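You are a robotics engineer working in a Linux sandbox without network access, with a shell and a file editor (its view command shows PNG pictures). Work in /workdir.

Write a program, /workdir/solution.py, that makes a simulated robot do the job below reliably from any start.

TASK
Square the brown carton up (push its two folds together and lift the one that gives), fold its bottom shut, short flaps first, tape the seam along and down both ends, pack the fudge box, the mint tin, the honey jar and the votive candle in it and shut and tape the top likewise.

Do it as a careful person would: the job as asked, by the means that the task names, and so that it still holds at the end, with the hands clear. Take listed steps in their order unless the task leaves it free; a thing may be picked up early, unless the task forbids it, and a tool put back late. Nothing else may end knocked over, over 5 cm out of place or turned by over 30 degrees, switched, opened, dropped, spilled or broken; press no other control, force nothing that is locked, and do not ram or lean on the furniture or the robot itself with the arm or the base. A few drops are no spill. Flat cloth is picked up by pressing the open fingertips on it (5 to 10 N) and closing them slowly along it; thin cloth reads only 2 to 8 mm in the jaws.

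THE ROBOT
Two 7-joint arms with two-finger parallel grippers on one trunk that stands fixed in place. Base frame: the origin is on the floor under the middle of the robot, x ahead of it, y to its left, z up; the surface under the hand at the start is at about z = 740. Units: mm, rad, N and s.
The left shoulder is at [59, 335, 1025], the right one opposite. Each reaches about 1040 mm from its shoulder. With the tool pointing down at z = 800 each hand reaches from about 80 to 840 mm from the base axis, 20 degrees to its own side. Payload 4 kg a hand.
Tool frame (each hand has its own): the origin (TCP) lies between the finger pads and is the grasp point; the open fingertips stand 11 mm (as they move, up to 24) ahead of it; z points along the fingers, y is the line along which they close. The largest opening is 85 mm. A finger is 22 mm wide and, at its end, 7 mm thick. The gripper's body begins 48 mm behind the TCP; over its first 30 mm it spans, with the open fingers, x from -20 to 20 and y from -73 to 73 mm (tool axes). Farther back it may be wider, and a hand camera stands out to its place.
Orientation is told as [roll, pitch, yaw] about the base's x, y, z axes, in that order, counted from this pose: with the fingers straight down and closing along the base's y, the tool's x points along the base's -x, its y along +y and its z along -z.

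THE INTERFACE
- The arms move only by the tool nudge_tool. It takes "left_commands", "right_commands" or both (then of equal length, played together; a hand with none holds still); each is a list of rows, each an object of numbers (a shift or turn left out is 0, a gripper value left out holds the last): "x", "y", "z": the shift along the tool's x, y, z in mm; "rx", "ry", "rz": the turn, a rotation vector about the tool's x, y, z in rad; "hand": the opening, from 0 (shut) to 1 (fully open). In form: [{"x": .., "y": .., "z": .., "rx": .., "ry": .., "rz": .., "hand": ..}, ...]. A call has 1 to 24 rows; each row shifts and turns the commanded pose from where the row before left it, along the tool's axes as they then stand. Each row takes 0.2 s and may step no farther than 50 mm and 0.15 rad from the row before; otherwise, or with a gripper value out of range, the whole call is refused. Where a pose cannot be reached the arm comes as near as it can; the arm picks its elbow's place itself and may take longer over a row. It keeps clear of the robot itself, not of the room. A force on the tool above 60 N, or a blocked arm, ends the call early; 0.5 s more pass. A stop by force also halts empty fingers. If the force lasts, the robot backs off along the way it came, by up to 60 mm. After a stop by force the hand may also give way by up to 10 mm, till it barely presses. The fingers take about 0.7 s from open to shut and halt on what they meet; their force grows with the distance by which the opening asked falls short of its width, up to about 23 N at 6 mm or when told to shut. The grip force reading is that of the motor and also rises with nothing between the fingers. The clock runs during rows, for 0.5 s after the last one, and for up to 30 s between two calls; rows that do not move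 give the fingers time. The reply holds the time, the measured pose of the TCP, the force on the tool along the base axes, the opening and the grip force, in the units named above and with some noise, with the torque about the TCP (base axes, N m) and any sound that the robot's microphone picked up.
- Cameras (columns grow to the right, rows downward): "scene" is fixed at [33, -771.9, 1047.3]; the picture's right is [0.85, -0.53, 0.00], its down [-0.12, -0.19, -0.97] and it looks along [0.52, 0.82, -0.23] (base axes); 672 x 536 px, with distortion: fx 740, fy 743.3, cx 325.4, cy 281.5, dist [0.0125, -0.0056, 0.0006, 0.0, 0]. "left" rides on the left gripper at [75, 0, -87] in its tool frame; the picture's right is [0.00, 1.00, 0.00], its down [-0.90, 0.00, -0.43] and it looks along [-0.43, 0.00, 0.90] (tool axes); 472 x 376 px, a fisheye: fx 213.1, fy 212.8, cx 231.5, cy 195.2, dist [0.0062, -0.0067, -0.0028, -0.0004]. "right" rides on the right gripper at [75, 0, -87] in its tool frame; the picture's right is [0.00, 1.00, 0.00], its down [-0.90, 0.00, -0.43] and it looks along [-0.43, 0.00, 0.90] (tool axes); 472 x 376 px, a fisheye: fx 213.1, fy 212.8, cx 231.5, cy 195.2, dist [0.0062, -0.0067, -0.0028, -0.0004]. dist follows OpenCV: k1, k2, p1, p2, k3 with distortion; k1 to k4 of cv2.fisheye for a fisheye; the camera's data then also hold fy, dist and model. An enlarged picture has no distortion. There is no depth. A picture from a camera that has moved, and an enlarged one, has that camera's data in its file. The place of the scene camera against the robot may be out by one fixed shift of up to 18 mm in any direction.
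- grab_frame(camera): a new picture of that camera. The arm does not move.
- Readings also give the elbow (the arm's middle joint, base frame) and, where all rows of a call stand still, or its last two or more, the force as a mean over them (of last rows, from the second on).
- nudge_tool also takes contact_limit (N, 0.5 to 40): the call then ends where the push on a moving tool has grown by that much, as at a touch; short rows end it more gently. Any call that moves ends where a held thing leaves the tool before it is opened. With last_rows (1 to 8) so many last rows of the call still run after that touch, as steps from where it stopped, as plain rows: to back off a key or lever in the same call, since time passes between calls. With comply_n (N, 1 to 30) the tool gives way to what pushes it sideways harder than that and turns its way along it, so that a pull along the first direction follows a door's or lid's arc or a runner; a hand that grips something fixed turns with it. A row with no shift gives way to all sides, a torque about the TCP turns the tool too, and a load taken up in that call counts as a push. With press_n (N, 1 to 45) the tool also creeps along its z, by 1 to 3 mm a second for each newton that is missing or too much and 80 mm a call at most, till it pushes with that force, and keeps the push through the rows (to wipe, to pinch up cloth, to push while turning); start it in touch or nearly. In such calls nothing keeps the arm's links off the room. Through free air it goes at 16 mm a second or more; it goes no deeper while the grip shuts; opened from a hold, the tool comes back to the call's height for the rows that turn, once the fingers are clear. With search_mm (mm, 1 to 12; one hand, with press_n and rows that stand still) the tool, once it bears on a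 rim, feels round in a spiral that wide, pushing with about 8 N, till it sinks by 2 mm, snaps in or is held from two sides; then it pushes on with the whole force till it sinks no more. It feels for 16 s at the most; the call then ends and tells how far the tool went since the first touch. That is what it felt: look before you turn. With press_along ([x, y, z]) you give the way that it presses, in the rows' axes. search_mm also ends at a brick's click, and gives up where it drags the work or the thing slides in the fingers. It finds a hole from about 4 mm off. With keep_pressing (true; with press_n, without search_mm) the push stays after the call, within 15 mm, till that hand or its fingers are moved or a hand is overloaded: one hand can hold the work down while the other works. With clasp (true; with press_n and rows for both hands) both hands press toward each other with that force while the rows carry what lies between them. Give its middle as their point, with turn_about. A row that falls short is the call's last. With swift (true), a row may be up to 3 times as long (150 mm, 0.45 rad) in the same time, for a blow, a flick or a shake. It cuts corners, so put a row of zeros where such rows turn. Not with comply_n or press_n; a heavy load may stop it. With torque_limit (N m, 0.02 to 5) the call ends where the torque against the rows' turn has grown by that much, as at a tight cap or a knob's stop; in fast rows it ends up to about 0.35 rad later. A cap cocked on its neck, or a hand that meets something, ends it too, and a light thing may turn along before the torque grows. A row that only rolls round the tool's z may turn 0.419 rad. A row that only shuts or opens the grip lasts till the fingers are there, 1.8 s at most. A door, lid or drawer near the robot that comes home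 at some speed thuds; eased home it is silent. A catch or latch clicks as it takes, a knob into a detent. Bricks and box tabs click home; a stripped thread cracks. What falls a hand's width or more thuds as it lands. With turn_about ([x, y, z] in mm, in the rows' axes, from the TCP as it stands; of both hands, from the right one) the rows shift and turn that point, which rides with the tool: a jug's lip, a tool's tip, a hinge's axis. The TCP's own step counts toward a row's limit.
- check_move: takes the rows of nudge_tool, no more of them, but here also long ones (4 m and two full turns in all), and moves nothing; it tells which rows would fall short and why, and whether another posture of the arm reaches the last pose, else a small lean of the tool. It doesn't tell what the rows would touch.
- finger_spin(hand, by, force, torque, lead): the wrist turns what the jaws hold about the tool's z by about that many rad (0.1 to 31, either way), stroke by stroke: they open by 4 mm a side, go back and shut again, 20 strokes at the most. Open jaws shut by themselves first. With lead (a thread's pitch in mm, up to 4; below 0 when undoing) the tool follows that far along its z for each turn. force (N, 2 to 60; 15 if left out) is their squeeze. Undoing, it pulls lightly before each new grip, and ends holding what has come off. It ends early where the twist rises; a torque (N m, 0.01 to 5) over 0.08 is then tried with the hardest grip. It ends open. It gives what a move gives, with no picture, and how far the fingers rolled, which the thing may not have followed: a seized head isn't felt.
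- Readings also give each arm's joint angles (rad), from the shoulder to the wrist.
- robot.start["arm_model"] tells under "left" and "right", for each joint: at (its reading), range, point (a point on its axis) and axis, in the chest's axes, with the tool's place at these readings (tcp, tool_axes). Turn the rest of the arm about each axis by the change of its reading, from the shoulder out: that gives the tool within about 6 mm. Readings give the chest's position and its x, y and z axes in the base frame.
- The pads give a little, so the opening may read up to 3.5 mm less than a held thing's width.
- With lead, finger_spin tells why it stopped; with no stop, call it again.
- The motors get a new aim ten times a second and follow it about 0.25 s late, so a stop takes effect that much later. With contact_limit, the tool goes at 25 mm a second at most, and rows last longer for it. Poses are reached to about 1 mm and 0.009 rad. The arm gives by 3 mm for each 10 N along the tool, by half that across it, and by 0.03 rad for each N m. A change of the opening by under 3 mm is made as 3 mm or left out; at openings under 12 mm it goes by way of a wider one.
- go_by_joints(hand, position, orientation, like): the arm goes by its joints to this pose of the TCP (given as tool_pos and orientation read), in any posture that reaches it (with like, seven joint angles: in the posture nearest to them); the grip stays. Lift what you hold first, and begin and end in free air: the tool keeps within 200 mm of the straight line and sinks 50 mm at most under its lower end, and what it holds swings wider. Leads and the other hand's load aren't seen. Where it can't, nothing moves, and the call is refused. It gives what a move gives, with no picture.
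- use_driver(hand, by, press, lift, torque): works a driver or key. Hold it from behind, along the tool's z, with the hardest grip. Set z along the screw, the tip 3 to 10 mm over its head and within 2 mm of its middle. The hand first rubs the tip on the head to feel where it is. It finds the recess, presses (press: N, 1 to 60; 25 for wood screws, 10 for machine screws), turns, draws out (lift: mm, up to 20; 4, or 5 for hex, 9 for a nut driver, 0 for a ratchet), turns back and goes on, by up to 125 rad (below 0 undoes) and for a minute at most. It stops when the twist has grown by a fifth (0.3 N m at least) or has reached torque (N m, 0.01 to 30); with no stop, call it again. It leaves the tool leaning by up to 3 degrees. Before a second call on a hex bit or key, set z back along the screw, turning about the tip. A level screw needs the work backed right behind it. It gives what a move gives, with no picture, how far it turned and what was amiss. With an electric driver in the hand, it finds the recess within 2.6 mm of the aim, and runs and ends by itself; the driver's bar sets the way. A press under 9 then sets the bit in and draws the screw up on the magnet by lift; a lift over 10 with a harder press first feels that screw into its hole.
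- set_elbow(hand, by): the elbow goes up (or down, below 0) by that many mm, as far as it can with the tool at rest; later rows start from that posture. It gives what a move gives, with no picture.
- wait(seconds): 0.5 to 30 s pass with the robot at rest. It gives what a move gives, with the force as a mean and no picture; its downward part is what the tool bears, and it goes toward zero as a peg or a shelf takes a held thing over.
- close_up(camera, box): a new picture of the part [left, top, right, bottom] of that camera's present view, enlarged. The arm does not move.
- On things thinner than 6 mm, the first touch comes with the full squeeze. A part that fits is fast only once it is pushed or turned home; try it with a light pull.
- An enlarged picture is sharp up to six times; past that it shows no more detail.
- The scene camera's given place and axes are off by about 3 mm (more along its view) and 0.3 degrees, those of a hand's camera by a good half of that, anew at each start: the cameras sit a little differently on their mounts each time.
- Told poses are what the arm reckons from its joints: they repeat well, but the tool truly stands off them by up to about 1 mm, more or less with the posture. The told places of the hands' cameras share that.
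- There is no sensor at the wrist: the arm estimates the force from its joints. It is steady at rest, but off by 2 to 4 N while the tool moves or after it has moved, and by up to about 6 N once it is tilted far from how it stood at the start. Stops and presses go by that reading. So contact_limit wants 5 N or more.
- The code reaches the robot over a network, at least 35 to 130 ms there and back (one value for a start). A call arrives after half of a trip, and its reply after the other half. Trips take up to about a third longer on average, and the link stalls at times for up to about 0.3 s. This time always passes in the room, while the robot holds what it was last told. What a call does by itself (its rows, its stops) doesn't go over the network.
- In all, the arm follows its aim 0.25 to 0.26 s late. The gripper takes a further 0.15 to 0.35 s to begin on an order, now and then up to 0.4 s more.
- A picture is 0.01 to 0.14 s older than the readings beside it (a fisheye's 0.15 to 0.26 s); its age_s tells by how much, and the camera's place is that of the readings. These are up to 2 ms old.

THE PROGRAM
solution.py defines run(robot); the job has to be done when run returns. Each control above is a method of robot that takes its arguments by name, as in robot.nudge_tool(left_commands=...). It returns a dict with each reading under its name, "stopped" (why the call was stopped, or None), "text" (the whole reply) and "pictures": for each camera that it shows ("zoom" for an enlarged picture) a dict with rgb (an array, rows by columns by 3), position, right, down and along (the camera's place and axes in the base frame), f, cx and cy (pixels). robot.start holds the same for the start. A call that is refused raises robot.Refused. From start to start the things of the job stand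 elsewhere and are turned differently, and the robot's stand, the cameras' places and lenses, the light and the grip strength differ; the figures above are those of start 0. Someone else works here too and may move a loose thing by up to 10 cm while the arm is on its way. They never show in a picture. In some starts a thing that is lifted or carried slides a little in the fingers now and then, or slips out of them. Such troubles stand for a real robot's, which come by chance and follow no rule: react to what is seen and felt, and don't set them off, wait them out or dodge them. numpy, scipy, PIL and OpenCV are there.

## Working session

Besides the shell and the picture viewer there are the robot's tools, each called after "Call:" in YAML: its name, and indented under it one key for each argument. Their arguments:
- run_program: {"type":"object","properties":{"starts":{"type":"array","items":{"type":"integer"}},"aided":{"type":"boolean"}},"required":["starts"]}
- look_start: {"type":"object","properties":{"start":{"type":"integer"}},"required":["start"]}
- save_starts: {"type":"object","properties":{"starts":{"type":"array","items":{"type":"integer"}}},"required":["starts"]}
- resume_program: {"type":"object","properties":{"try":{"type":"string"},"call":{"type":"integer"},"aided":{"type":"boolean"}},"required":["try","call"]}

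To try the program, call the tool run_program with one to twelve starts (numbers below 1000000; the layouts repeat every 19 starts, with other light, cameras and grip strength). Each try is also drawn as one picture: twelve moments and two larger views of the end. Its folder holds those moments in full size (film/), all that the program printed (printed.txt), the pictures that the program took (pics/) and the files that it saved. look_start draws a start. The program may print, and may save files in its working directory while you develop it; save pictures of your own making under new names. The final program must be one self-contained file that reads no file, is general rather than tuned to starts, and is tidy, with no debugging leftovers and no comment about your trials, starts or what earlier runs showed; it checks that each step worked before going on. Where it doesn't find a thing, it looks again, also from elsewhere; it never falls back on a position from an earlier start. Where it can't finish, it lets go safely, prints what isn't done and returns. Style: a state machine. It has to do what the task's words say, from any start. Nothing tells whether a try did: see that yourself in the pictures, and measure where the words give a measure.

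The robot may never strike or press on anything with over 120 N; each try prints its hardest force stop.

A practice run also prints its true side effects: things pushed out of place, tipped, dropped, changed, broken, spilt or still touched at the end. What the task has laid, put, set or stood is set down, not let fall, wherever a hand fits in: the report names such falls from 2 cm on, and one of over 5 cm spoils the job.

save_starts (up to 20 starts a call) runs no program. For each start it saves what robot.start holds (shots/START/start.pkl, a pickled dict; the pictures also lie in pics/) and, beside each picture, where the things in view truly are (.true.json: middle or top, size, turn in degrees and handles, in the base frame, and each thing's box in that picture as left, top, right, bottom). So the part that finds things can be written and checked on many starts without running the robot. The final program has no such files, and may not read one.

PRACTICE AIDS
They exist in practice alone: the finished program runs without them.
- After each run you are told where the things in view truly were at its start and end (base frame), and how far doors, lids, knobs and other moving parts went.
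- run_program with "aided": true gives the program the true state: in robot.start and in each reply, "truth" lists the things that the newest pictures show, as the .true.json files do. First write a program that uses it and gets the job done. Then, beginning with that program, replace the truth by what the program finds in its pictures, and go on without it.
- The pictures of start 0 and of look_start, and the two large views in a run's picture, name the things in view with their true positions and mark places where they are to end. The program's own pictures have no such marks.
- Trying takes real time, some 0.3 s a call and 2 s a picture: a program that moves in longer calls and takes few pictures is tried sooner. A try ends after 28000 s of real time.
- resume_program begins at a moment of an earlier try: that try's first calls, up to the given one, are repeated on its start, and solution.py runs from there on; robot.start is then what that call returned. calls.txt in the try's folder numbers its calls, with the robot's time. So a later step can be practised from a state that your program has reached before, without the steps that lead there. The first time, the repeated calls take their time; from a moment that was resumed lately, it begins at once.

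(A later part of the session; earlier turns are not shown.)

Call:
run_program:
  starts: [191,192,193,194,195,196,197,198,199,200,201,202]

```text
start 191: the program ran to its end; ended at 755 s after 378 calls; force stops 0; side effects: none; picture: runs/096_start191/film.png
truly, at the start (base frame, mm): brown carton middle [387.0, -66.0, 742.0], turned -114.0 degrees; fudge box middle [497.0, 124.0, 755.0], turned 94.0 degrees; brown carton inside top [347.0, -48.0, 818.0], turned -114.0 degrees; mint tin middle [487.0, 236.0, 752.0], turned 107.0 degrees; honey jar middle [610.0, 76.0, 761.0], turned 104.0 degrees; votive candle middle [394.0, 161.0, 759.0], turned -100.0 degrees; brown carton back top flap middle [408.0, -239.0, 751.0], turned to 0.0 degrees (shut 90.0, open 0.0); brown carton front top flap middle [469.0, -102.0, 742.0], turned to 0.0 degrees (shut 90.0, open 0.0); brown carton left top flap middle [479.0, -69.0, 748.0], turned to 0.0 degrees (shut 90.0, open 0.0); brown carton back wall middle [326.0, -203.0, 751.0], turned to 178.0 degrees (shut 90.0, open 0.0); leaflet middle [761.0, -134.0, 873.0], turned -90.0 degrees; brown carton left wall middle [402.0, -34.0, 748.0], turned to 2.0 degrees (shut 90.0, open 0.0); brown carton back bottom flap middle [245.0, -167.0, 751.0], turned to 0.0 degrees (shut 90.0, open 0.0); brown carton right bottom flap middle [235.0, -201.0, 744.0], turned to -0.0 degrees (shut 90.0, open 0.0); green tape gun middle [423.0, -517.0, 769.0], turned 9.0 degrees; brown carton front bottom flap middle [306.0, -30.0, 742.0], turned to 0.0 degrees (shut 90.0, open 0.0)
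truly, at the end (base frame, mm): brown carton middle [518.0, -195.0, 792.0], turned -90.0 degrees; green tape gun middle [429.0, -520.0, 769.0], turned 9.0 degrees; brown carton right top flap middle [439.0, -271.0, 839.0], turned to 90.7 degrees (shut 90.0, open 0.0); brown carton left top flap middle [443.0, -124.0, 838.0], turned to 91.9 degrees (shut 90.0, open 0.0); brown carton right wall middle [440.0, -309.0, 792.0], turned to 87.4 degrees (shut 90.0, open 0.0); brown carton left wall middle [441.0, -86.0, 792.0], turned to 87.4 degrees (shut 90.0, open 0.0); brown carton back top flap middle [402.0, -201.0, 843.0], turned to 90.2 degrees (shut 90.0, open 0.0); brown carton front top flap middle [479.0, -195.0, 843.0], turned to 90.3 degrees (shut 90.0, open 0.0)
truly, parts that move: brown carton back top flap turns from 90 (shut) to 0 (open) degrees: 0 at the start, -0.1 to 90.4 on the way, 90.2 at the end; brown carton front top flap turns from 90 (shut) to 0 (open) degrees: 0 at the start, 0 to 90.4 on the way, 90.3 at the end; brown carton left top flap turns from 90 (shut) to 0 (open) degrees: 0 at the start, 0 to 152.6 on the way, 91.9 at the end; brown carton back wall turns from 90 (shut) to 0 (open) degrees: 178 at the start, 45 to 178 on the way, 92.5 at the end; brown carton left wall turns from 90 (shut) to 0 (open) degrees: 2 at the start, 2 to 135 on the way, 87.4 at the end; brown carton back bottom flap turns from 90 (shut) to 0 (open) degrees: 0 at the start, 0 to 90.4 on the way, 90 at the end; brown carton right bottom flap turns from 90 (shut) to 0 (open) degrees: -0 at the start, -0 to 153.8 on the way, 89.7 at the end; brown carton front bottom flap turns from 90 (shut) to 0 (open) degrees: 0 at the start, 0 to 90.4 on the way, 90 at the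 end
The carton is packed and taped.

start 192: the program ran to its end; ended at 1070 s after 586 calls; force stops 0; side effects: none; picture: runs/096_start192/film.png
truly, at the start (base frame, mm): brown carton middle [543.0, -250.0, 742.0], turned -78.0 degrees; fudge box middle [636.0, 8.0, 755.0], turned -19.0 degrees; brown carton inside top [499.0, -259.0, 818.0], turned -78.0 degrees; mint tin middle [429.0, 150.0, 752.0], turned -139.0 degrees; honey jar middle [517.0, -81.0, 761.0], turned -180.0 degrees; votive candle middle [418.0, -17.0, 759.0], turned 120.0 degrees; brown carton back bottom flap middle [487.0, -415.0, 751.0], turned to 0.0 degrees (shut 90.0, open 0.0); brown carton back wall middle [574.0, -397.0, 751.0], turned to 178.0 degrees (shut 90.0, open 0.0); brown carton right bottom flap middle [498.0, -449.0, 744.0], turned to -0.0 degrees (shut 90.0, open 0.0); brown carton front bottom flap middle [456.0, -269.0, 742.0], turned to 0.0 degrees (shut 90.0, open 0.0); brown carton left bottom flap middle [453.0, -233.0, 748.0], turned to 0.0 degrees (shut 90.0, open 0.0); brown carton left wall middle [536.0, -216.0, 748.0], turned to 2.0 degrees (shut 90.0, open 0.0); brown carton back top flap middle [661.0, -378.0, 751.0], turned to 0.0 degrees (shut 90.0, open 0.0); brown carton front top flap middle [630.0, -232.0, 742.0], turned to 0.0 degrees (shut 90.0, open 0.0); brown carton left top flap middle [619.0, -198.0, 748.0], turned to 0.0 degrees (shut 90.0, open 0.0); leaflet middle [796.0, -278.0, 873.0], turned -77.0 degrees
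truly, at the end (base frame, mm): brown carton middle [524.0, -275.0, 792.0], turned -90.0 degrees; green tape gun middle [468.0, -651.0, 769.0], turned -3.0 degrees; brown carton right top flap middle [446.0, -352.0, 839.0], turned to 90.7 degrees (shut 90.0, open 0.0); brown carton right wall middle [447.0, -390.0, 792.0], turned to 87.4 degrees (shut 90.0, open 0.0); brown carton left top flap middle [449.0, -204.0, 839.0], turned to 90.9 degrees (shut 90.0, open 0.0); brown carton left wall middle [447.0, -166.0, 792.0], turned to 87.4 degrees (shut 90.0, open 0.0); brown carton back top flap middle [408.0, -281.0, 843.0], turned to 90.2 degrees (shut 90.0, open 0.0); brown carton front top flap middle [486.0, -275.0, 843.0], turned to 90.3 degrees (shut 90.0, open 0.0); brown carton back wall middle [370.0, -281.0, 792.0], turned to 92.6 degrees (shut 90.0, open 0.0)
truly, parts that move: brown carton back bottom flap turns from 90 (shut) to 0 (open) degrees: 0 at the start, 0 to 90.4 on the way, 90 at the end; brown carton back wall turns from 90 (shut) to 0 (open) degrees: 178 at the start, 45 to 178 on the way, 92.6 at the end; brown carton right bottom flap turns from 90 (shut) to 0 (open) degrees: -0 at the start, -0 to 153 on the way, 89.7 at the end; brown carton front bottom flap turns from 90 (shut) to 0 (open) degrees: 0 at the start, 0 to 90.3 on the way, 90 at the end; brown carton left bottom flap turns from 90 (shut) to 0 (open) degrees: 0 at the start, 0 to 151.5 on the way, 89.7 at the end; brown carton left wall turns from 90 (shut) to 0 (open) degrees: 2 at the start, 2 to 135 on the way, 87.4 at the end; brown carton back top flap turns from 90 (shut) to 0 (open) degrees: 0 at the start, 0 to 90.3 on the way, 90.2 at the end; brown carton front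 top flap turns from 90 (shut) to 0 (open) degrees: 0 at the start, -1.5 to 90.3 on the way, 90.3 at the end
tape (bottom): the tape gun slipped out of the right hand
spot_gun (bottom): the tape gun does not lie where it did
pack (top): the fudge box has been moved
pack (top): the fudge box cannot be grasped where it lies
tape (top): the tape gun slipped out of the right hand
spot_gun (top): the tape gun does not lie where it did
tape (top): the tape gun slipped out of the right hand
spot_gun (top): the tape gun does not lie where it did
The carton is packed and taped.

start 193: the program ran to its end; ended at 737 s after 383 calls; force stops 0; side effects: none; picture: runs/096_start193/film.png
truly, at the start (base frame, mm): brown carton middle [392.0, -100.0, 742.0], turned -86.0 degrees; fudge box middle [490.0, 198.0, 755.0], turned 110.0 degrees; brown carton inside top [348.0, -103.0, 818.0], turned -86.0 degrees; mint tin middle [384.0, 156.0, 752.0], turned -149.0 degrees; honey jar middle [376.0, 245.0, 761.0], turned 41.0 degrees; votive candle middle [620.0, 64.0, 759.0], turned -145.0 degrees; brown carton back top flap middle [492.0, -242.0, 751.0], turned to 0.0 degrees (shut 90.0, open 0.0); brown carton right top flap middle [491.0, -278.0, 744.0], turned to -0.0 degrees (shut 90.0, open 0.0); brown carton back wall middle [403.0, -249.0, 751.0], turned to 178.0 degrees (shut 90.0, open 0.0); brown carton front top flap middle [481.0, -93.0, 742.0], turned to 0.0 degrees (shut 90.0, open 0.0); brown carton right wall middle [406.0, -284.0, 744.0], turned to 2.0 degrees (shut 90.0, open 0.0); brown carton left top flap middle [474.0, -58.0, 748.0], turned to 0.0 degrees (shut 90.0, open 0.0); brown carton left wall middle [389.0, -64.0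, 748.0], turned to 2.0 degrees (shut 90.0, open 0.0); brown carton back bottom flap middle [315.0, -256.0, 751.0], turned to 0.0 degrees (shut 90.0, open 0.0); brown carton right bottom flap middle [321.0, -290.0, 744.0], turned to -0.0 degrees (shut 90.0, open 0.0); brown carton front bottom flap middle [303.0, -106.0, 742.0], turned to 0.0 degrees (shut 90.0, open 0.0)
truly, at the end (base frame, mm): brown carton middle [523.0, -194.0, 792.0], turned -89.0 degrees; green tape gun middle [558.0, -508.0, 769.0], turned 2.0 degrees; brown carton right top flap middle [447.0, -272.0, 839.0], turned to 90.6 degrees (shut 90.0, open 0.0); brown carton left top flap middle [447.0, -125.0, 838.0], turned to 91.2 degrees (shut 90.0, open 0.0); brown carton right wall middle [449.0, -310.0, 792.0], turned to 87.5 degrees (shut 90.0, open 0.0); brown carton left wall middle [444.0, -86.0, 792.0], turned to 87.5 degrees (shut 90.0, open 0.0); brown carton back top flap middle [408.0, -202.0, 843.0], turned to 90.2 degrees (shut 90.0, open 0.0); brown carton front top flap middle [485.0, -194.0, 843.0], turned to 90.3 degrees (shut 90.0, open 0.0); brown carton back wall middle [370.0, -203.0, 792.0], turned to 92.5 degrees (shut 90.0, open 0.0)
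truly, parts that move: brown carton back top flap turns from 90 (shut) to 0 (open) degrees: 0 at the start, 0 to 90.4 on the way, 90.2 at the end; brown carton right top flap turns from 90 (shut) to 0 (open) degrees: -0 at the start, -0 to 150.6 on the way, 90.6 at the end; brown carton back wall turns from 90 (shut) to 0 (open) degrees: 178 at the start, 45 to 178 on the way, 92.5 at the end; brown carton front top flap turns from 90 (shut) to 0 (open) degrees: 0 at the start, 0 to 90.4 on the way, 90.3 at the end; brown carton right wall turns from 90 (shut) to 0 (open) degrees: 2 at the start, 2 to 135 on the way, 87.5 at the end; brown carton left top flap turns from 90 (shut) to 0 (open) degrees: 0 at the start, 0 to 151.5 on the way, 91.2 at the end; brown carton left wall turns from 90 (shut) to 0 (open) degrees: 2 at the start, 2 to 135 on the way, 87.5 at the end; brown carton back bottom flap turns from 90 (shut) to 0 (open) degrees: 0 at the start, 0 to 90.4 on the way, 90 at the end
The carton is packed and taped.

start 194: the program ran to its end; ended at 777 s after 390 calls; force stops 0; side effects: none; picture: runs/096_start194/film.png
truly, at the start (base frame, mm): brown carton middle [374.0, -35.0, 742.0], turned -92.0 degrees; fudge box middle [603.0, 212.0, 755.0], turned 156.0 degrees; brown carton inside top [330.0, -33.0, 818.0], turned -92.0 degrees; mint tin middle [361.0, 170.0, 752.0], turned -12.0 degrees; honey jar middle [269.0, 194.0, 761.0], turned -107.0 degrees; votive candle middle [381.0, 281.0, 759.0], turned 18.0 degrees; leaflet middle [671.0, -88.0, 873.0], turned -92.0 degrees; brown carton left top flap middle [460.0, -3.0, 748.0], turned to 0.0 degrees (shut 90.0, open 0.0); brown carton front top flap middle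 [463.0, -38.0, 742.0], turned to 0.0 degrees (shut 90.0, open 0.0); brown carton back top flap middle [458.0, -188.0, 751.0], turned to 0.0 degrees (shut 90.0, open 0.0); brown carton left wall middle [375.0, 0.0, 748.0], turned to 2.0 degrees (shut 90.0, open 0.0); brown carton back wall middle [369.0, -185.0, 751.0], turned to 178.0 degrees (shut 90.0, open 0.0); brown carton left bottom flap middle [291.0, 3.0, 748.0], turned to 0.0 degrees (shut 90.0, open 0.0); brown carton front bottom flap middle [286.0, -32.0, 742.0], turned to 0.0 degrees (shut 90.0, open 0.0); brown carton back bottom flap middle [281.0, -182.0, 751.0], turned to 0.0 degrees (shut 90.0, open 0.0); green tape gun middle [415.0, -397.0, 769.0], turned -4.0 degrees
truly, at the end (base frame, mm): brown carton middle [473.0, -152.0, 792.0], turned -89.0 degrees; green tape gun middle [424.0, -402.0, 769.0], turned -5.0 degrees; brown carton right top flap middle [396.0, -230.0, 839.0], turned to 90.7 degrees (shut 90.0, open 0.0); brown carton right wall middle [398.0, -269.0, 792.0], turned to 87.5 degrees (shut 90.0, open 0.0); brown carton left top flap middle [396.0, -83.0, 837.0], turned to 92.7 degrees (shut 90.0, open 0.0); brown carton left wall middle [394.0, -45.0, 792.0], turned to 87.5 degrees (shut 90.0, open 0.0); brown carton back top flap middle [358.0, -161.0, 843.0], turned to 90.2 degrees (shut 90.0, open 0.0); brown carton front top flap middle [435.0, -153.0, 843.0], turned to 90.4 degrees (shut 90.0, open 0.0)
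truly, parts that move: brown carton left top flap turns from 90 (shut) to 0 (open) degrees: 0 at the start, 0 to 154 on the way, 92.7 at the end; brown carton front top flap turns from 90 (shut) to 0 (open) degrees: 0 at the start, 0 to 90.4 on the way, 90.4 at the end; brown carton back top flap turns from 90 (shut) to 0 (open) degrees: 0 at the start, 0 to 90.4 on the way, 90.2 at the end; brown carton left wall turns from 90 (shut) to 0 (open) degrees: 2 at the start, 2 to 135 on the way, 87.5 at the end; brown carton back wall turns from 90 (shut) to 0 (open) degrees: 178 at the start, 45 to 178 on the way, 92.5 at the end; brown carton left bottom flap turns from 90 (shut) to 0 (open) degrees: 0 at the start, 0 to 151.7 on the way, 89.7 at the end; brown carton front bottom flap turns from 90 (shut) to 0 (open) degrees: 0 at the start, 0 to 90.4 on the way, 90 at the end; brown carton back bottom flap turns from 90 (shut) to 0 (open) degrees: 0 at the start, 0 to 90.4 on the way, 90 at the end
The carton is packed and taped.

start 195: the program ran to its end; ended at 726 s after 376 calls; force stops 0; side effects: none; picture: runs/096_start195/film.png
truly, at the start (base frame, mm): fudge box middle [464.0, -42.0, 755.0], turned 66.0 degrees; brown carton inside top [372.0, -270.0, 818.0], turned -86.0 degrees; mint tin middle [452.0, 122.0, 752.0], turned -136.0 degrees; honey jar middle [294.0, -90.0, 761.0], turned 102.0 degrees; votive candle middle [295.0, 16.0, 759.0], turned 15.0 degrees; brown carton right top flap middle [514.0, -446.0, 744.0], turned to -0.0 degrees (shut 90.0, open 0.0); brown carton back top flap middle [516.0, -410.0, 751.0], turned to 0.0 degrees (shut 90.0, open 0.0); brown carton right wall middle [430.0, -452.0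, 744.0], turned to 2.0 degrees (shut 90.0, open 0.0); brown carton back wall middle [427.0, -417.0, 751.0], turned to 178.0 degrees (shut 90.0, open 0.0); green tape gun middle [454.0, -636.0, 769.0], turned 5.0 degrees; brown carton right bottom flap middle [345.0, -458.0, 744.0], turned to -0.0 degrees (shut 90.0, open 0.0); brown carton back bottom flap middle [339.0, -423.0, 751.0], turned to 0.0 degrees (shut 90.0, open 0.0); brown carton front top flap middle [505.0, -261.0, 742.0], turned to 0.0 degrees (shut 90.0, open 0.0); brown carton left top flap middle [499.0, -226.0, 748.0], turned to 0.0 degrees (shut 90.0, open 0.0); brown carton left wall middle [414.0, -232.0, 748.0], turned to 2.0 degrees (shut 90.0, open 0.0); leaflet middle [748.0, -205.0, 873.0], turned -80.0 degrees
truly, at the end (base frame, mm): brown carton middle [540.0, -245.0, 792.0], turned -89.0 degrees; green tape gun middle [457.0, -636.0, 769.0], turned 5.0 degrees; brown carton right top flap middle [463.0, -323.0, 839.0], turned to 90.6 degrees (shut 90.0, open 0.0); brown carton left top flap middle [464.0, -176.0, 838.0], turned to 91.2 degrees (shut 90.0, open 0.0); brown carton right wall middle [465.0, -361.0, 792.0], turned to 87.5 degrees (shut 90.0, open 0.0); brown carton left wall middle [461.0, -138.0, 792.0], turned to 87.5 degrees (shut 90.0, open 0.0); brown carton back top flap middle [425.0, -253.0, 843.0], turned to 90.2 degrees (shut 90.0, open 0.0); brown carton front top flap middle [502.0, -246.0, 843.0], turned to 90.3 degrees (shut 90.0, open 0.0); brown carton back wall middle [387.0, -254.0, 792.0], turned to 92.5 degrees (shut 90.0, open 0.0)
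truly, parts that move: brown carton right top flap turns from 90 (shut) to 0 (open) degrees: -0 at the start, -0 to 150.5 on the way, 90.6 at the end; brown carton back top flap turns from 90 (shut) to 0 (open) degrees: 0 at the start, 0 to 90.4 on the way, 90.2 at the end; brown carton right wall turns from 90 (shut) to 0 (open) degrees: 2 at the start, 2 to 135 on the way, 87.5 at the end; brown carton back wall turns from 90 (shut) to 0 (open) degrees: 178 at the start, 45 to 178 on the way, 92.5 at the end; brown carton right bottom flap turns from 90 (shut) to 0 (open) degrees: -0 at the start, -0 to 153.2 on the way, 89.7 at the end; brown carton back bottom flap turns from 90 (shut) to 0 (open) degrees: 0 at the start, 0 to 90.4 on the way, 90 at the end; brown carton front top flap turns from 90 (shut) to 0 (open) degrees: 0 at the start, -0.2 to 90.4 on the way, 90.3 at the end; brown carton left top flap turns from 90 (shut) to 0 (open) degrees: 0 at the start, 0 to 151.8 on the way, 91.2 at the end
The carton is packed and taped.

start 196: the program ran to its end; ended at 696 s after 362 calls; force stops 0; side effects: none; picture: runs/096_start196/film.png
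truly, at the start (base frame, mm): brown carton middle [435.0, -125.0, 742.0], turned -90.0 degrees; fudge box middle [465.0, 105.0, 755.0], turned -112.0 degrees; brown carton inside top [390.0, -125.0, 818.0], turned -90.0 degrees; mint tin middle [608.0, -8.0, 752.0], turned -43.0 degrees; honey jar middle [637.0, 164.0, 761.0], turned -59.0 degrees; votive candle middle [367.0, 227.0, 759.0], turned -26.0 degrees; brown carton back top flap middle [524.0, -275.0, 751.0], turned to 0.0 degrees (shut 90.0, open 0.0); brown carton front top flap middle [524.0, -125.0, 742.0], turned to 0.0 degrees (shut 90.0, open 0.0); brown carton back wall middle [435.0, -275.0, 751.0], turned to 178.0 degrees (shut 90.0, open 0.0); brown carton left top flap middle [520.0, -90.0, 748.0], turned to 0.0 degrees (shut 90.0, open 0.0); brown carton right top flap middle [520.0, -310.0, 744.0], turned to -0.0 degrees (shut 90.0, open 0.0); brown carton left wall middle [435.0, -90.0, 748.0], turned to 2.0 degrees (shut 90.0, open 0.0); brown carton right wall middle [435.0, -310.0, 744.0], turned to 2.0 degrees (shut 90.0, open 0.0); brown carton back bottom flap middle [346.0, -275.0, 751.0], turned to 0.0 degrees (shut 90.0, open 0.0); brown carton front bottom flap middle [346.0, -125.0, 742.0], turned to 0.0 degrees (shut 90.0, open 0.0); brown carton left bottom flap middle [350.0, -90.0, 748.0], turned to 0.0 degrees (shut 90.0, open 0.0)
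truly, at the end (base frame, mm): brown carton middle [516.0, -193.0, 792.0], turned -89.0 degrees; green tape gun middle [442.0, -543.0, 769.0], turned 10.0 degrees; brown carton right top flap middle [440.0, -272.0, 839.0], turned to 90.6 degrees (shut 90.0, open 0.0); brown carton left top flap middle [439.0, -125.0, 838.0], turned to 92.1 degrees (shut 90.0, open 0.0); brown carton right wall middle [442.0, -310.0, 792.0], turned to 87.5 degrees (shut 90.0, open 0.0); brown carton left wall middle [436.0, -87.0, 792.0], turned to 87.4 degrees (shut 90.0, open 0.0); brown carton back top flap middle [401.0, -203.0, 843.0], turned to 90.2 degrees (shut 90.0, open 0.0); brown carton front top flap middle [478.0, -194.0, 843.0], turned to 90.4 degrees (shut 90.0, open 0.0); brown carton back wall middle [363.0, -204.0, 792.0], turned to 92.5 degrees (shut 90.0, open 0.0)
truly, parts that move: brown carton back top flap turns from 90 (shut) to 0 (open) degrees: 0 at the start, 0 to 90.4 on the way, 90.2 at the end; brown carton front top flap turns from 90 (shut) to 0 (open) degrees: 0 at the start, 0 to 90.4 on the way, 90.4 at the end; brown carton back wall turns from 90 (shut) to 0 (open) degrees: 178 at the start, 45 to 178 on the way, 92.5 at the end; brown carton left top flap turns from 90 (shut) to 0 (open) degrees: 0 at the start, 0 to 153.2 on the way, 92.1 at the end; brown carton right top flap turns from 90 (shut) to 0 (open) degrees: -0 at the start, -0 to 150.6 on the way, 90.6 at the end; brown carton left wall turns from 90 (shut) to 0 (open) degrees: 2 at the start, 2 to 135 on the way, 87.4 at the end; brown carton right wall turns from 90 (shut) to 0 (open) degrees: 2 at the start, 2 to 135 on the way, 87.5 at the end; brown carton back bottom flap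 turns from 90 (shut) to 0 (open) degrees: 0 at the start, 0 to 90.4 on the way, 90 at the end
The carton is packed and taped.

start 197: the program ran to its end; ended at 713 s after 376 calls; force stops 0; side effects: none; picture: runs/096_start197/film.png
truly, at the start (base frame, mm): brown carton middle [502.0, -146.0, 742.0], turned -113.0 degrees; fudge box middle [540.0, 170.0, 755.0], turned 110.0 degrees; brown carton inside top [461.0, -129.0, 818.0], turned -113.0 degrees; mint tin middle [455.0, 71.0, 752.0], turned -73.0 degrees; honey jar middle [565.0, 45.0, 761.0], turned 3.0 degrees; votive candle middle [656.0, 103.0, 759.0], turned 38.0 degrees; brown carton back wall middle [444.0, -284.0, 751.0], turned to 178.0 degrees (shut 90.0, open 0.0); brown carton left wall middle [516.0, -114.0, 748.0], turned to 2.0 degrees (shut 90.0, open 0.0); brown carton back top flap middle [525.0, -319.0, 751.0], turned to 0.0 degrees (shut 90.0, open 0.0); brown carton front top flap middle [584.0, -181.0, 742.0], turned to 0.0 degrees (shut 90.0, open 0.0); brown carton left top flap middle [594.0, -147.0, 748.0], turned to 0.0 degrees (shut 90.0, open 0.0); brown carton back bottom flap middle [362.0, -249.0, 751.0], turned to 0.0 degrees (shut 90.0, open 0.0); brown carton front bottom flap middle [421.0, -111.0, 742.0], turned to 0.0 degrees (shut 90.0, open 0.0); brown carton left bottom flap middle [438.0, -81.0, 748.0], turned to 0.0 degrees (shut 90.0, open 0.0); brown carton right bottom flap middle [352.0, -283.0, 744.0], turned to -0.0 degrees (shut 90.0, open 0.0); leaflet middle [854.0, -205.0, 873.0], turned -88.0 degrees
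truly, at the end (base frame, mm): brown carton middle [524.0, -194.0, 792.0], turned -88.0 degrees; brown carton right top flap middle [448.0, -273.0, 839.0], turned to 90.7 degrees (shut 90.0, open 0.0); brown carton left top flap middle [447.0, -126.0, 838.0], turned to 91.9 degrees (shut 90.0, open 0.0); brown carton left wall middle [444.0, -88.0, 792.0], turned to 87.5 degrees (shut 90.0, open 0.0); green tape gun middle [561.0, -681.0, 769.0], turned 28.0 degrees; brown carton right wall middle [450.0, -311.0, 792.0], turned to 87.5 degrees (shut 90.0, open 0.0); brown carton back top flap middle [409.0, -204.0, 843.0], turned to 90.2 degrees (shut 90.0, open 0.0); brown carton front top flap middle [486.0, -195.0, 843.0], turned to 90.4 degrees (shut 90.0, open 0.0)
truly, parts that move: brown carton back wall turns from 90 (shut) to 0 (open) degrees: 178 at the start, 45 to 178 on the way, 92.5 at the end; brown carton left wall turns from 90 (shut) to 0 (open) degrees: 2 at the start, 2 to 135 on the way, 87.5 at the end; brown carton back top flap turns from 90 (shut) to 0 (open) degrees: 0 at the start, 0 to 90.4 on the way, 90.2 at the end; brown carton front top flap turns from 90 (shut) to 0 (open) degrees: 0 at the start, -0.6 to 90.4 on the way, 90.4 at the end; brown carton left top flap turns from 90 (shut) to 0 (open) degrees: 0 at the start, 0 to 152.8 on the way, 91.9 at the end; brown carton back bottom flap turns from 90 (shut) to 0 (open) degrees: 0 at the start, 0 to 90.4 on the way, 90 at the end; brown carton front bottom flap turns from 90 (shut) to 0 (open) degrees: 0 at the start, 0 to 90.4 on the way, 90 at the end; brown carton left bottom flap turns from 90 (shut) to 0 (open) degrees: 0 at the start, 0 to 153.5 on the way, 89.7 at the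 end
The carton is packed and taped.

start 198: the program ran to its end; ended at 771 s after 382 calls; force stops 0; side effects: none; picture: runs/096_start198/film.png
truly, at the start (base frame, mm): brown carton middle [385.0, -75.0, 742.0], turned -90.0 degrees; fudge box middle [570.0, 153.0, 755.0], turned -160.0 degrees; brown carton inside top [340.0, -75.0, 818.0], turned -90.0 degrees; mint tin middle [381.0, 174.0, 752.0], turned -168.0 degrees; honey jar middle [494.0, 275.0, 761.0], turned 158.0 degrees; votive candle middle [243.0, 197.0, 759.0], turned -108.0 degrees; brown carton back top flap middle [474.0, -225.0, 751.0], turned to 0.0 degrees (shut 90.0, open 0.0); brown carton back wall middle [385.0, -225.0, 751.0], turned to 178.0 degrees (shut 90.0, open 0.0); leaflet middle [729.0, -150.0, 873.0], turned -90.0 degrees; brown carton front top flap middle [474.0, -75.0, 742.0], turned to 0.0 degrees (shut 90.0, open 0.0); brown carton left top flap middle [470.0, -40.0, 748.0], turned to 0.0 degrees (shut 90.0, open 0.0); brown carton left wall middle [385.0, -40.0, 748.0], turned to 2.0 degrees (shut 90.0, open 0.0); brown carton back bottom flap middle [296.0, -225.0, 751.0], turned to 0.0 degrees (shut 90.0, open 0.0); brown carton front bottom flap middle [296.0, -75.0, 742.0], turned to 0.0 degrees (shut 90.0, open 0.0); brown carton left bottom flap middle [300.0, -40.0, 748.0], turned to 0.0 degrees (shut 90.0, open 0.0); green tape gun middle [389.0, -491.0, 769.0], turned 10.0 degrees
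truly, at the end (base frame, mm): brown carton middle [522.0, -195.0, 792.0], turned -89.0 degrees; green tape gun middle [390.0, -496.0, 769.0], turned 10.0 degrees; brown carton right top flap middle [445.0, -273.0, 839.0], turned to 90.3 degrees (shut 90.0, open 0.0); brown carton right wall middle [447.0, -311.0, 792.0], turned to 87.5 degrees (shut 90.0, open 0.0); brown carton left top flap middle [446.0, -125.0, 838.0], turned to 91.9 degrees (shut 90.0, open 0.0); brown carton left wall middle [443.0, -87.0, 792.0], turned to 87.5 degrees (shut 90.0, open 0.0); brown carton back top flap middle [407.0, -203.0, 843.0], turned to 90.2 degrees (shut 90.0, open 0.0); brown carton front top flap middle [484.0, -195.0, 843.0], turned to 90.3 degrees (shut 90.0, open 0.0); brown carton back wall middle [368.0, -203.0, 792.0], turned to 92.5 degrees (shut 90.0, open 0.0)
truly, parts that move: brown carton back top flap turns from 90 (shut) to 0 (open) degrees: 0 at the start, 0 to 90.4 on the way, 90.2 at the end; brown carton back wall turns from 90 (shut) to 0 (open) degrees: 178 at the start, 45 to 178 on the way, 92.5 at the end; brown carton front top flap turns from 90 (shut) to 0 (open) degrees: 0 at the start, 0 to 90.4 on the way, 90.3 at the end; brown carton left top flap turns from 90 (shut) to 0 (open) degrees: 0 at the start, 0 to 152.7 on the way, 91.9 at the end; brown carton left wall turns from 90 (shut) to 0 (open) degrees: 2 at the start, 2 to 135 on the way, 87.5 at the end; brown carton back bottom flap turns from 90 (shut) to 0 (open) degrees: 0 at the start, 0 to 90.4 on the way, 90 at the end; brown carton front bottom flap turns from 90 (shut) to 0 (open) degrees: 0 at the start, 0 to 90.4 on the way, 90 at the end; brown carton left bottom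 flap turns from 90 (shut) to 0 (open) degrees: 0 at the start, 0 to 150.9 on the way, 89.7 at the end
The carton is packed and taped.

start 199: the program ran to its end; ended at 728 s after 379 calls; force stops 0; side effects: none; picture: runs/096_start199/film.png
truly, at the start (base frame, mm): brown carton middle [566.0, 84.0, 742.0], turned -95.0 degrees; fudge box middle [519.0, 400.0, 755.0], turned -129.0 degrees; brown carton inside top [522.0, 88.0, 818.0], turned -95.0 degrees; mint tin middle [371.0, 146.0, 752.0], turned 138.0 degrees; honey jar middle [661.0, 246.0, 761.0], turned 72.0 degrees; votive candle middle [583.0, 252.0, 759.0], turned 179.0 degrees; brown carton back bottom flap middle [465.0, -58.0, 751.0], turned to 0.0 degrees (shut 90.0, open 0.0); brown carton right bottom flap middle [466.0, -94.0, 744.0], turned to -0.0 degrees (shut 90.0, open 0.0); brown carton back wall middle [554.0, -66.0, 751.0], turned to 178.0 degrees (shut 90.0, open 0.0); brown carton front bottom flap middle [478.0, 91.0, 742.0], turned to 0.0 degrees (shut 90.0, open 0.0); brown carton left bottom flap middle [484.0, 126.0, 748.0], turned to 0.0 degrees (shut 90.0, open 0.0); brown carton right wall middle [551.0, -101.0, 744.0], turned to 2.0 degrees (shut 90.0, open 0.0); brown carton left wall middle [569.0, 119.0, 748.0], turned to 2.0 degrees (shut 90.0, open 0.0); brown carton left top flap middle [654.0, 112.0, 748.0], turned to 0.0 degrees (shut 90.0, open 0.0); brown carton back top flap middle [642.0, -73.0, 751.0], turned to 0.0 degrees (shut 90.0, open 0.0); brown carton right top flap middle [636.0, -108.0, 744.0], turned to -0.0 degrees (shut 90.0, open 0.0)
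truly, at the end (base frame, mm): brown carton middle [508.0, -164.0, 792.0], turned -89.0 degrees; green tape gun middle [529.0, -412.0, 769.0], turned 24.0 degrees; brown carton right top flap middle [431.0, -243.0, 839.0], turned to 90.6 degrees (shut 90.0, open 0.0); brown carton left top flap middle [431.0, -95.0, 838.0], turned to 91.6 degrees (shut 90.0, open 0.0); brown carton right wall middle [433.0, -281.0, 792.0], turned to 87.4 degrees (shut 90.0, open 0.0); brown carton left wall middle [429.0, -57.0, 792.0], turned to 87.4 degrees (shut 90.0, open 0.0); brown carton back top flap middle [392.0, -173.0, 843.0], turned to 90.2 degrees (shut 90.0, open 0.0); brown carton front top flap middle [470.0, -165.0, 843.0], turned to 90.3 degrees (shut 90.0, open 0.0); brown carton back wall middle [354.0, -174.0, 792.0], turned to 92.6 degrees (shut 90.0, open 0.0)
truly, parts that move: brown carton back bottom flap turns from 90 (shut) to 0 (open) degrees: 0 at the start, 0 to 90.4 on the way, 90 at the end; brown carton right bottom flap turns from 90 (shut) to 0 (open) degrees: -0 at the start, -0 to 153.1 on the way, 89.7 at the end; brown carton back wall turns from 90 (shut) to 0 (open) degrees: 178 at the start, 45 to 178 on the way, 92.6 at the end; brown carton front bottom flap turns from 90 (shut) to 0 (open) degrees: 0 at the start, 0 to 90.4 on the way, 90 at the end; brown carton left bottom flap turns from 90 (shut) to 0 (open) degrees: 0 at the start, 0 to 151 on the way, 89.7 at the end; brown carton right wall turns from 90 (shut) to 0 (open) degrees: 2 at the start, 2 to 135 on the way, 87.4 at the end; brown carton left wall turns from 90 (shut) to 0 (open) degrees: 2 at the start, 2 to 135 on the way, 87.4 at the end; brown carton left top flap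 turns from 90 (shut) to 0 (open) degrees: 0 at the start, 0 to 152.2 on the way, 91.6 at the end
The carton is packed and taped.

start 200: the program ran to its end; ended at 720 s after 376 calls; force stops 0; side effects: none; picture: runs/096_start200/film.png
truly, at the start (base frame, mm): brown carton middle [494.0, -64.0, 742.0], turned -96.0 degrees; fudge box middle [672.0, 163.0, 755.0], turned -94.0 degrees; brown carton inside top [450.0, -59.0, 818.0], turned -96.0 degrees; mint tin middle [508.0, 191.0, 752.0], turned 98.0 degrees; honey jar middle [660.0, 296.0, 761.0], turned 48.0 degrees; votive candle middle [502.0, 307.0, 759.0], turned 74.0 degrees; brown carton back wall middle [478.0, -213.0, 751.0], turned to 178.0 degrees (shut 90.0, open 0.0); brown carton back top flap middle [566.0, -223.0, 751.0], turned to 0.0 degrees (shut 90.0, open 0.0); brown carton back bottom flap middle [390.0, -204.0, 751.0], turned to 0.0 degrees (shut 90.0, open 0.0); brown carton right bottom flap middle [390.0, -239.0, 744.0], turned to -0.0 degrees (shut 90.0, open 0.0); brown carton front top flap middle [582.0, -74.0, 742.0], turned to 0.0 degrees (shut 90.0, open 0.0); brown carton left wall middle [498.0, -29.0, 748.0], turned to 2.0 degrees (shut 90.0, open 0.0); brown carton left top flap middle [582.0, -38.0, 748.0], turned to 0.0 degrees (shut 90.0, open 0.0); brown carton front bottom flap middle [406.0, -55.0, 742.0], turned to 0.0 degrees (shut 90.0, open 0.0); brown carton left bottom flap middle [413.0, -20.0, 748.0], turned to 0.0 degrees (shut 90.0, open 0.0); green tape gun middle [573.0, -412.0, 769.0], turned -6.0 degrees
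truly, at the end (base frame, mm): brown carton middle [509.0, -180.0, 792.0], turned -87.0 degrees; brown carton right top flap middle [435.0, -260.0, 839.0], turned to 90.3 degrees (shut 90.0, open 0.0); brown carton left top flap middle [431.0, -113.0, 838.0], turned to 91.8 degrees (shut 90.0, open 0.0); brown carton right wall middle [438.0, -298.0, 792.0], turned to 87.5 degrees (shut 90.0, open 0.0); brown carton left wall middle [427.0, -75.0, 792.0], turned to 87.4 degrees (shut 90.0, open 0.0); green tape gun middle [578.0, -417.0, 769.0], turned -7.0 degrees; brown carton back top flap middle [395.0, -192.0, 843.0], turned to 90.2 degrees (shut 90.0, open 0.0); brown carton front top flap middle [471.0, -182.0, 843.0], turned to 90.3 degrees (shut 90.0, open 0.0); brown carton back wall middle [356.0, -194.0, 792.0], turned to 92.5 degrees (shut 90.0, open 0.0)
truly, parts that move: brown carton back wall turns from 90 (shut) to 0 (open) degrees: 178 at the start, 45 to 178 on the way, 92.5 at the end; brown carton back top flap turns from 90 (shut) to 0 (open) degrees: 0 at the start, 0 to 90.4 on the way, 90.2 at the end; brown carton back bottom flap turns from 90 (shut) to 0 (open) degrees: 0 at the start, 0 to 90.4 on the way, 90 at the end; brown carton right bottom flap turns from 90 (shut) to 0 (open) degrees: -0 at the start, -0 to 153.3 on the way, 89.7 at the end; brown carton front top flap turns from 90 (shut) to 0 (open) degrees: 0 at the start, 0 to 90.4 on the way, 90.3 at the end; brown carton left wall turns from 90 (shut) to 0 (open) degrees: 2 at the start, 2 to 135 on the way, 87.4 at the end; brown carton left top flap turns from 90 (shut) to 0 (open) degrees: 0 at the start, 0 to 152.7 on the way, 91.8 at the end; brown carton front bottom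 flap turns from 90 (shut) to 0 (open) degrees: 0 at the start, 0 to 90.3 on the way, 90 at the end
The carton is packed and taped.

start 201: the program ran to its end; ended at 734 s after 370 calls; force stops 0; side effects: none; picture: runs/096_start201/film.png
truly, at the start (base frame, mm): fudge box middle [286.0, 29.0, 755.0], turned -17.0 degrees; brown carton inside top [302.0, -195.0, 818.0], turned -77.0 degrees; mint tin middle [517.0, 77.0, 752.0], turned -99.0 degrees; honey jar middle [345.0, 124.0, 761.0], turned -25.0 degrees; votive candle middle [482.0, -32.0, 759.0], turned -95.0 degrees; leaflet middle [720.0, -260.0, 873.0], turned -90.0 degrees; brown carton right top flap middle [471.0, -345.0, 744.0], turned to -0.0 degrees (shut 90.0, open 0.0); brown carton back top flap middle [466.0, -310.0, 751.0], turned to 0.0 degrees (shut 90.0, open 0.0); green tape gun middle [391.0, -519.0, 769.0], turned -16.0 degrees; brown carton right wall middle [388.0, -365.0, 744.0], turned to 2.0 degrees (shut 90.0, open 0.0); brown carton back wall middle [380.0, -331.0, 751.0], turned to 178.0 degrees (shut 90.0, open 0.0); brown carton left top flap middle [420.0, -131.0, 748.0], turned to 0.0 degrees (shut 90.0, open 0.0); brown carton left wall middle [337.0, -151.0, 748.0], turned to 2.0 degrees (shut 90.0, open 0.0); brown carton front top flap middle [431.0, -164.0, 742.0], turned to 0.0 degrees (shut 90.0, open 0.0); brown carton right bottom flap middle [305.0, -384.0, 744.0], turned to -0.0 degrees (shut 90.0, open 0.0); brown carton back bottom flap middle [293.0, -351.0, 751.0], turned to 0.0 degrees (shut 90.0, open 0.0)
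truly, at the end (base frame, mm): brown carton middle [530.0, -224.0, 792.0], turned -89.0 degrees; green tape gun middle [394.0, -524.0, 769.0], turned -16.0 degrees; brown carton right top flap middle [452.0, -301.0, 839.0], turned to 90.6 degrees (shut 90.0, open 0.0); brown carton left top flap middle [454.0, -154.0, 838.0], turned to 91.4 degrees (shut 90.0, open 0.0); brown carton right wall middle [454.0, -340.0, 792.0], turned to 87.4 degrees (shut 90.0, open 0.0); brown carton left wall middle [452.0, -116.0, 792.0], turned to 87.4 degrees (shut 90.0, open 0.0); brown carton back top flap middle [415.0, -231.0, 843.0], turned to 90.2 degrees (shut 90.0, open 0.0); brown carton front top flap middle [492.0, -224.0, 843.0], turned to 90.3 degrees (shut 90.0, open 0.0); brown carton back wall middle [376.0, -232.0, 792.0], turned to 92.6 degrees (shut 90.0, open 0.0)
truly, parts that move: brown carton right top flap turns from 90 (shut) to 0 (open) degrees: -0 at the start, -0 to 150.5 on the way, 90.6 at the end; brown carton back top flap turns from 90 (shut) to 0 (open) degrees: 0 at the start, 0 to 90.3 on the way, 90.2 at the end; brown carton right wall turns from 90 (shut) to 0 (open) degrees: 2 at the start, 2 to 135 on the way, 87.4 at the end; brown carton back wall turns from 90 (shut) to 0 (open) degrees: 178 at the start, 45 to 178 on the way, 92.6 at the end; brown carton left top flap turns from 90 (shut) to 0 (open) degrees: 0 at the start, 0 to 151.9 on the way, 91.4 at the end; brown carton left wall turns from 90 (shut) to 0 (open) degrees: 2 at the start, 2 to 135 on the way, 87.4 at the end; brown carton front top flap turns from 90 (shut) to 0 (open) degrees: 0 at the start, -0.9 to 90.4 on the way, 90.3 at the end; brown carton right bottom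 flap turns from 90 (shut) to 0 (open) degrees: -0 at the start, -0 to 151.6 on the way, 89.7 at the end
The carton is packed and taped.

start 202: the program ran to its end; ended at 747 s after 389 calls; force stops 0; side effects: none; picture: runs/096_start202/film.png
truly, at the start (base frame, mm): fudge box middle [675.0, 30.0, 755.0], turned -12.0 degrees; brown carton inside top [493.0, -158.0, 818.0], turned -90.0 degrees; mint tin middle [417.0, 68.0, 752.0], turned -161.0 degrees; honey jar middle [363.0, -56.0, 761.0], turned 69.0 degrees; votive candle middle [446.0, 232.0, 759.0], turned -146.0 degrees; brown carton back bottom flap middle [448.0, -308.0, 751.0], turned to 0.0 degrees (shut 90.0, open 0.0); brown carton right bottom flap middle [452.0, -343.0, 744.0], turned to -0.0 degrees (shut 90.0, open 0.0); brown carton back wall middle [537.0, -308.0, 751.0], turned to 178.0 degrees (shut 90.0, open 0.0); brown carton right wall middle [537.0, -344.0, 744.0], turned to 2.0 degrees (shut 90.0, open 0.0); brown carton front bottom flap middle [449.0, -158.0, 742.0], turned to 0.0 degrees (shut 90.0, open 0.0); brown carton back top flap middle [626.0, -309.0, 751.0], turned to 0.0 degrees (shut 90.0, open 0.0); brown carton left bottom flap middle [453.0, -123.0, 748.0], turned to 0.0 degrees (shut 90.0, open 0.0); brown carton left wall middle [538.0, -123.0, 748.0], turned to 2.0 degrees (shut 90.0, open 0.0); green tape gun middle [513.0, -517.0, 769.0], turned 8.0 degrees; brown carton front top flap middle [627.0, -159.0, 742.0], turned to 0.0 degrees (shut 90.0, open 0.0); brown carton left top flap middle [623.0, -124.0, 748.0], turned to 0.0 degrees (shut 90.0, open 0.0)
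truly, at the end (base frame, mm): brown carton middle [522.0, -254.0, 792.0], turned -90.0 degrees; green tape gun middle [529.0, -516.0, 769.0], turned 8.0 degrees; brown carton right top flap middle [443.0, -331.0, 839.0], turned to 90.6 degrees (shut 90.0, open 0.0); brown carton left top flap middle [447.0, -183.0, 838.0], turned to 91.1 degrees (shut 90.0, open 0.0); brown carton left wall middle [445.0, -145.0, 792.0], turned to 87.4 degrees (shut 90.0, open 0.0); brown carton right wall middle [445.0, -369.0, 792.0], turned to 87.4 degrees (shut 90.0, open 0.0); brown carton back top flap middle [406.0, -260.0, 843.0], turned to 90.2 degrees (shut 90.0, open 0.0); brown carton front top flap middle [484.0, -254.0, 843.0], turned to 90.3 degrees (shut 90.0, open 0.0)
truly, parts that move: brown carton back bottom flap turns from 90 (shut) to 0 (open) degrees: 0 at the start, 0 to 90.3 on the way, 90 at the end; brown carton right bottom flap turns from 90 (shut) to 0 (open) degrees: -0 at the start, -0 to 152.1 on the way, 89.7 at the end; brown carton back wall turns from 90 (shut) to 0 (open) degrees: 178 at the start, 45 to 178 on the way, 92.6 at the end; brown carton right wall turns from 90 (shut) to 0 (open) degrees: 2 at the start, 2 to 135 on the way, 87.4 at the end; brown carton front bottom flap turns from 90 (shut) to 0 (open) degrees: 0 at the start, 0 to 90.4 on the way, 90 at the end; brown carton back top flap turns from 90 (shut) to 0 (open) degrees: 0 at the start, 0 to 90.4 on the way, 90.2 at the end; brown carton left bottom flap turns from 90 (shut) to 0 (open) degrees: 0 at the start, 0 to 152.9 on the way, 89.7 at the end; brown carton left wall turns from 90 (shut) to 0 (open) degrees: 2 at the start, 2 to 135 on the way, 87.4 at the end
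tape (top): the tape gun slipped out of the right hand
The carton is packed and taped.
```

```bash
cd /workdir/dev; cmp final_096.py ../solution.py && echo same; cat chk.py; python3 chk.py 96; ls -la /workdir/pics/m.png /workdir/pics/m2.png; ls /workdir/runs | tail -15
```

```text
same
import sys,glob,json,cv2,numpy as np
# chk.py RUN -> pics/m.png (goods in the open carton), pics/m2.png (tape on the ends)
rows=[];tp=[]
for d in sorted(glob.glob('/workdir/runs/%03d_start*'%int(sys.argv[1]))):
    k=d.split('start')[1]
    P=[(f[:-5],json.load(open(f))['position']) for f in sorted(glob.glob(d+'/pics/*_[lr]*.json'))]
    def im(f,box,s):
        a=cv2.imread(f+'.png')[box[1]:box[3],box[0]:box[2]]; a=cv2.resize(a,None,fx=s,fy=s,interpolation=cv2.INTER_AREA).copy(); return a
    f=[f for f,p in P if f.endswith('right') and abs(p[2]-1127.5)<3][-1]
    a=im(f,(110,10,354,200),1.25); cv2.putText(a,k,(4,16),0,.6,(0,255,255),2); rows.append(a)
    r=[]
    for z in(1090,1016):
        pr=[(a,b) for (a,p),(b,q) in zip(P,P[1:]) if a.endswith('left') and b.endswith('right') and abs(p[2]-z)<3 and abs(q[2]-z)<3 and abs(p[1]-q[1]-540)<15][-1]
        r+=[im(pr[0],(280,30,440,220),.95),im(pr[1],(24,30,184,220),.95)]
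    a=np.hstack(r); cv2.putText(a,k+' bottom',(4,16),0,.5,(0,255,255),1); cv2.putText(a,'top',(310,16),0,.5,(0,255,255),1); tp.append(np.pad(a,((1,1),(3,3),(0,0))))
def grid(L,n):
    while len(L)%n: L.append(0*L[0])
    return np.vstack([np.hstack(L[i:i+n]) for i in range(0,len(L),n)])
cv2.imwrite('/workdir/pics/m.png',grid(rows,4)); cv2.imwrite('/workdir/pics/m2.png',grid(tp,2))
-rw-r--r-- 1 agent agent 1123102 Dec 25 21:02 /workdir/pics/m.png
-rw-r--r-- 1 agent agent 1713718 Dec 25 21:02 /workdir/pics/m2.png
095_start164
095_start165
095_start166
096_start191
096_start192
096_start193
096_start194
096_start195
096_start196
096_start197
096_start198
096_start199
096_start200
096_start201
096_start202
```

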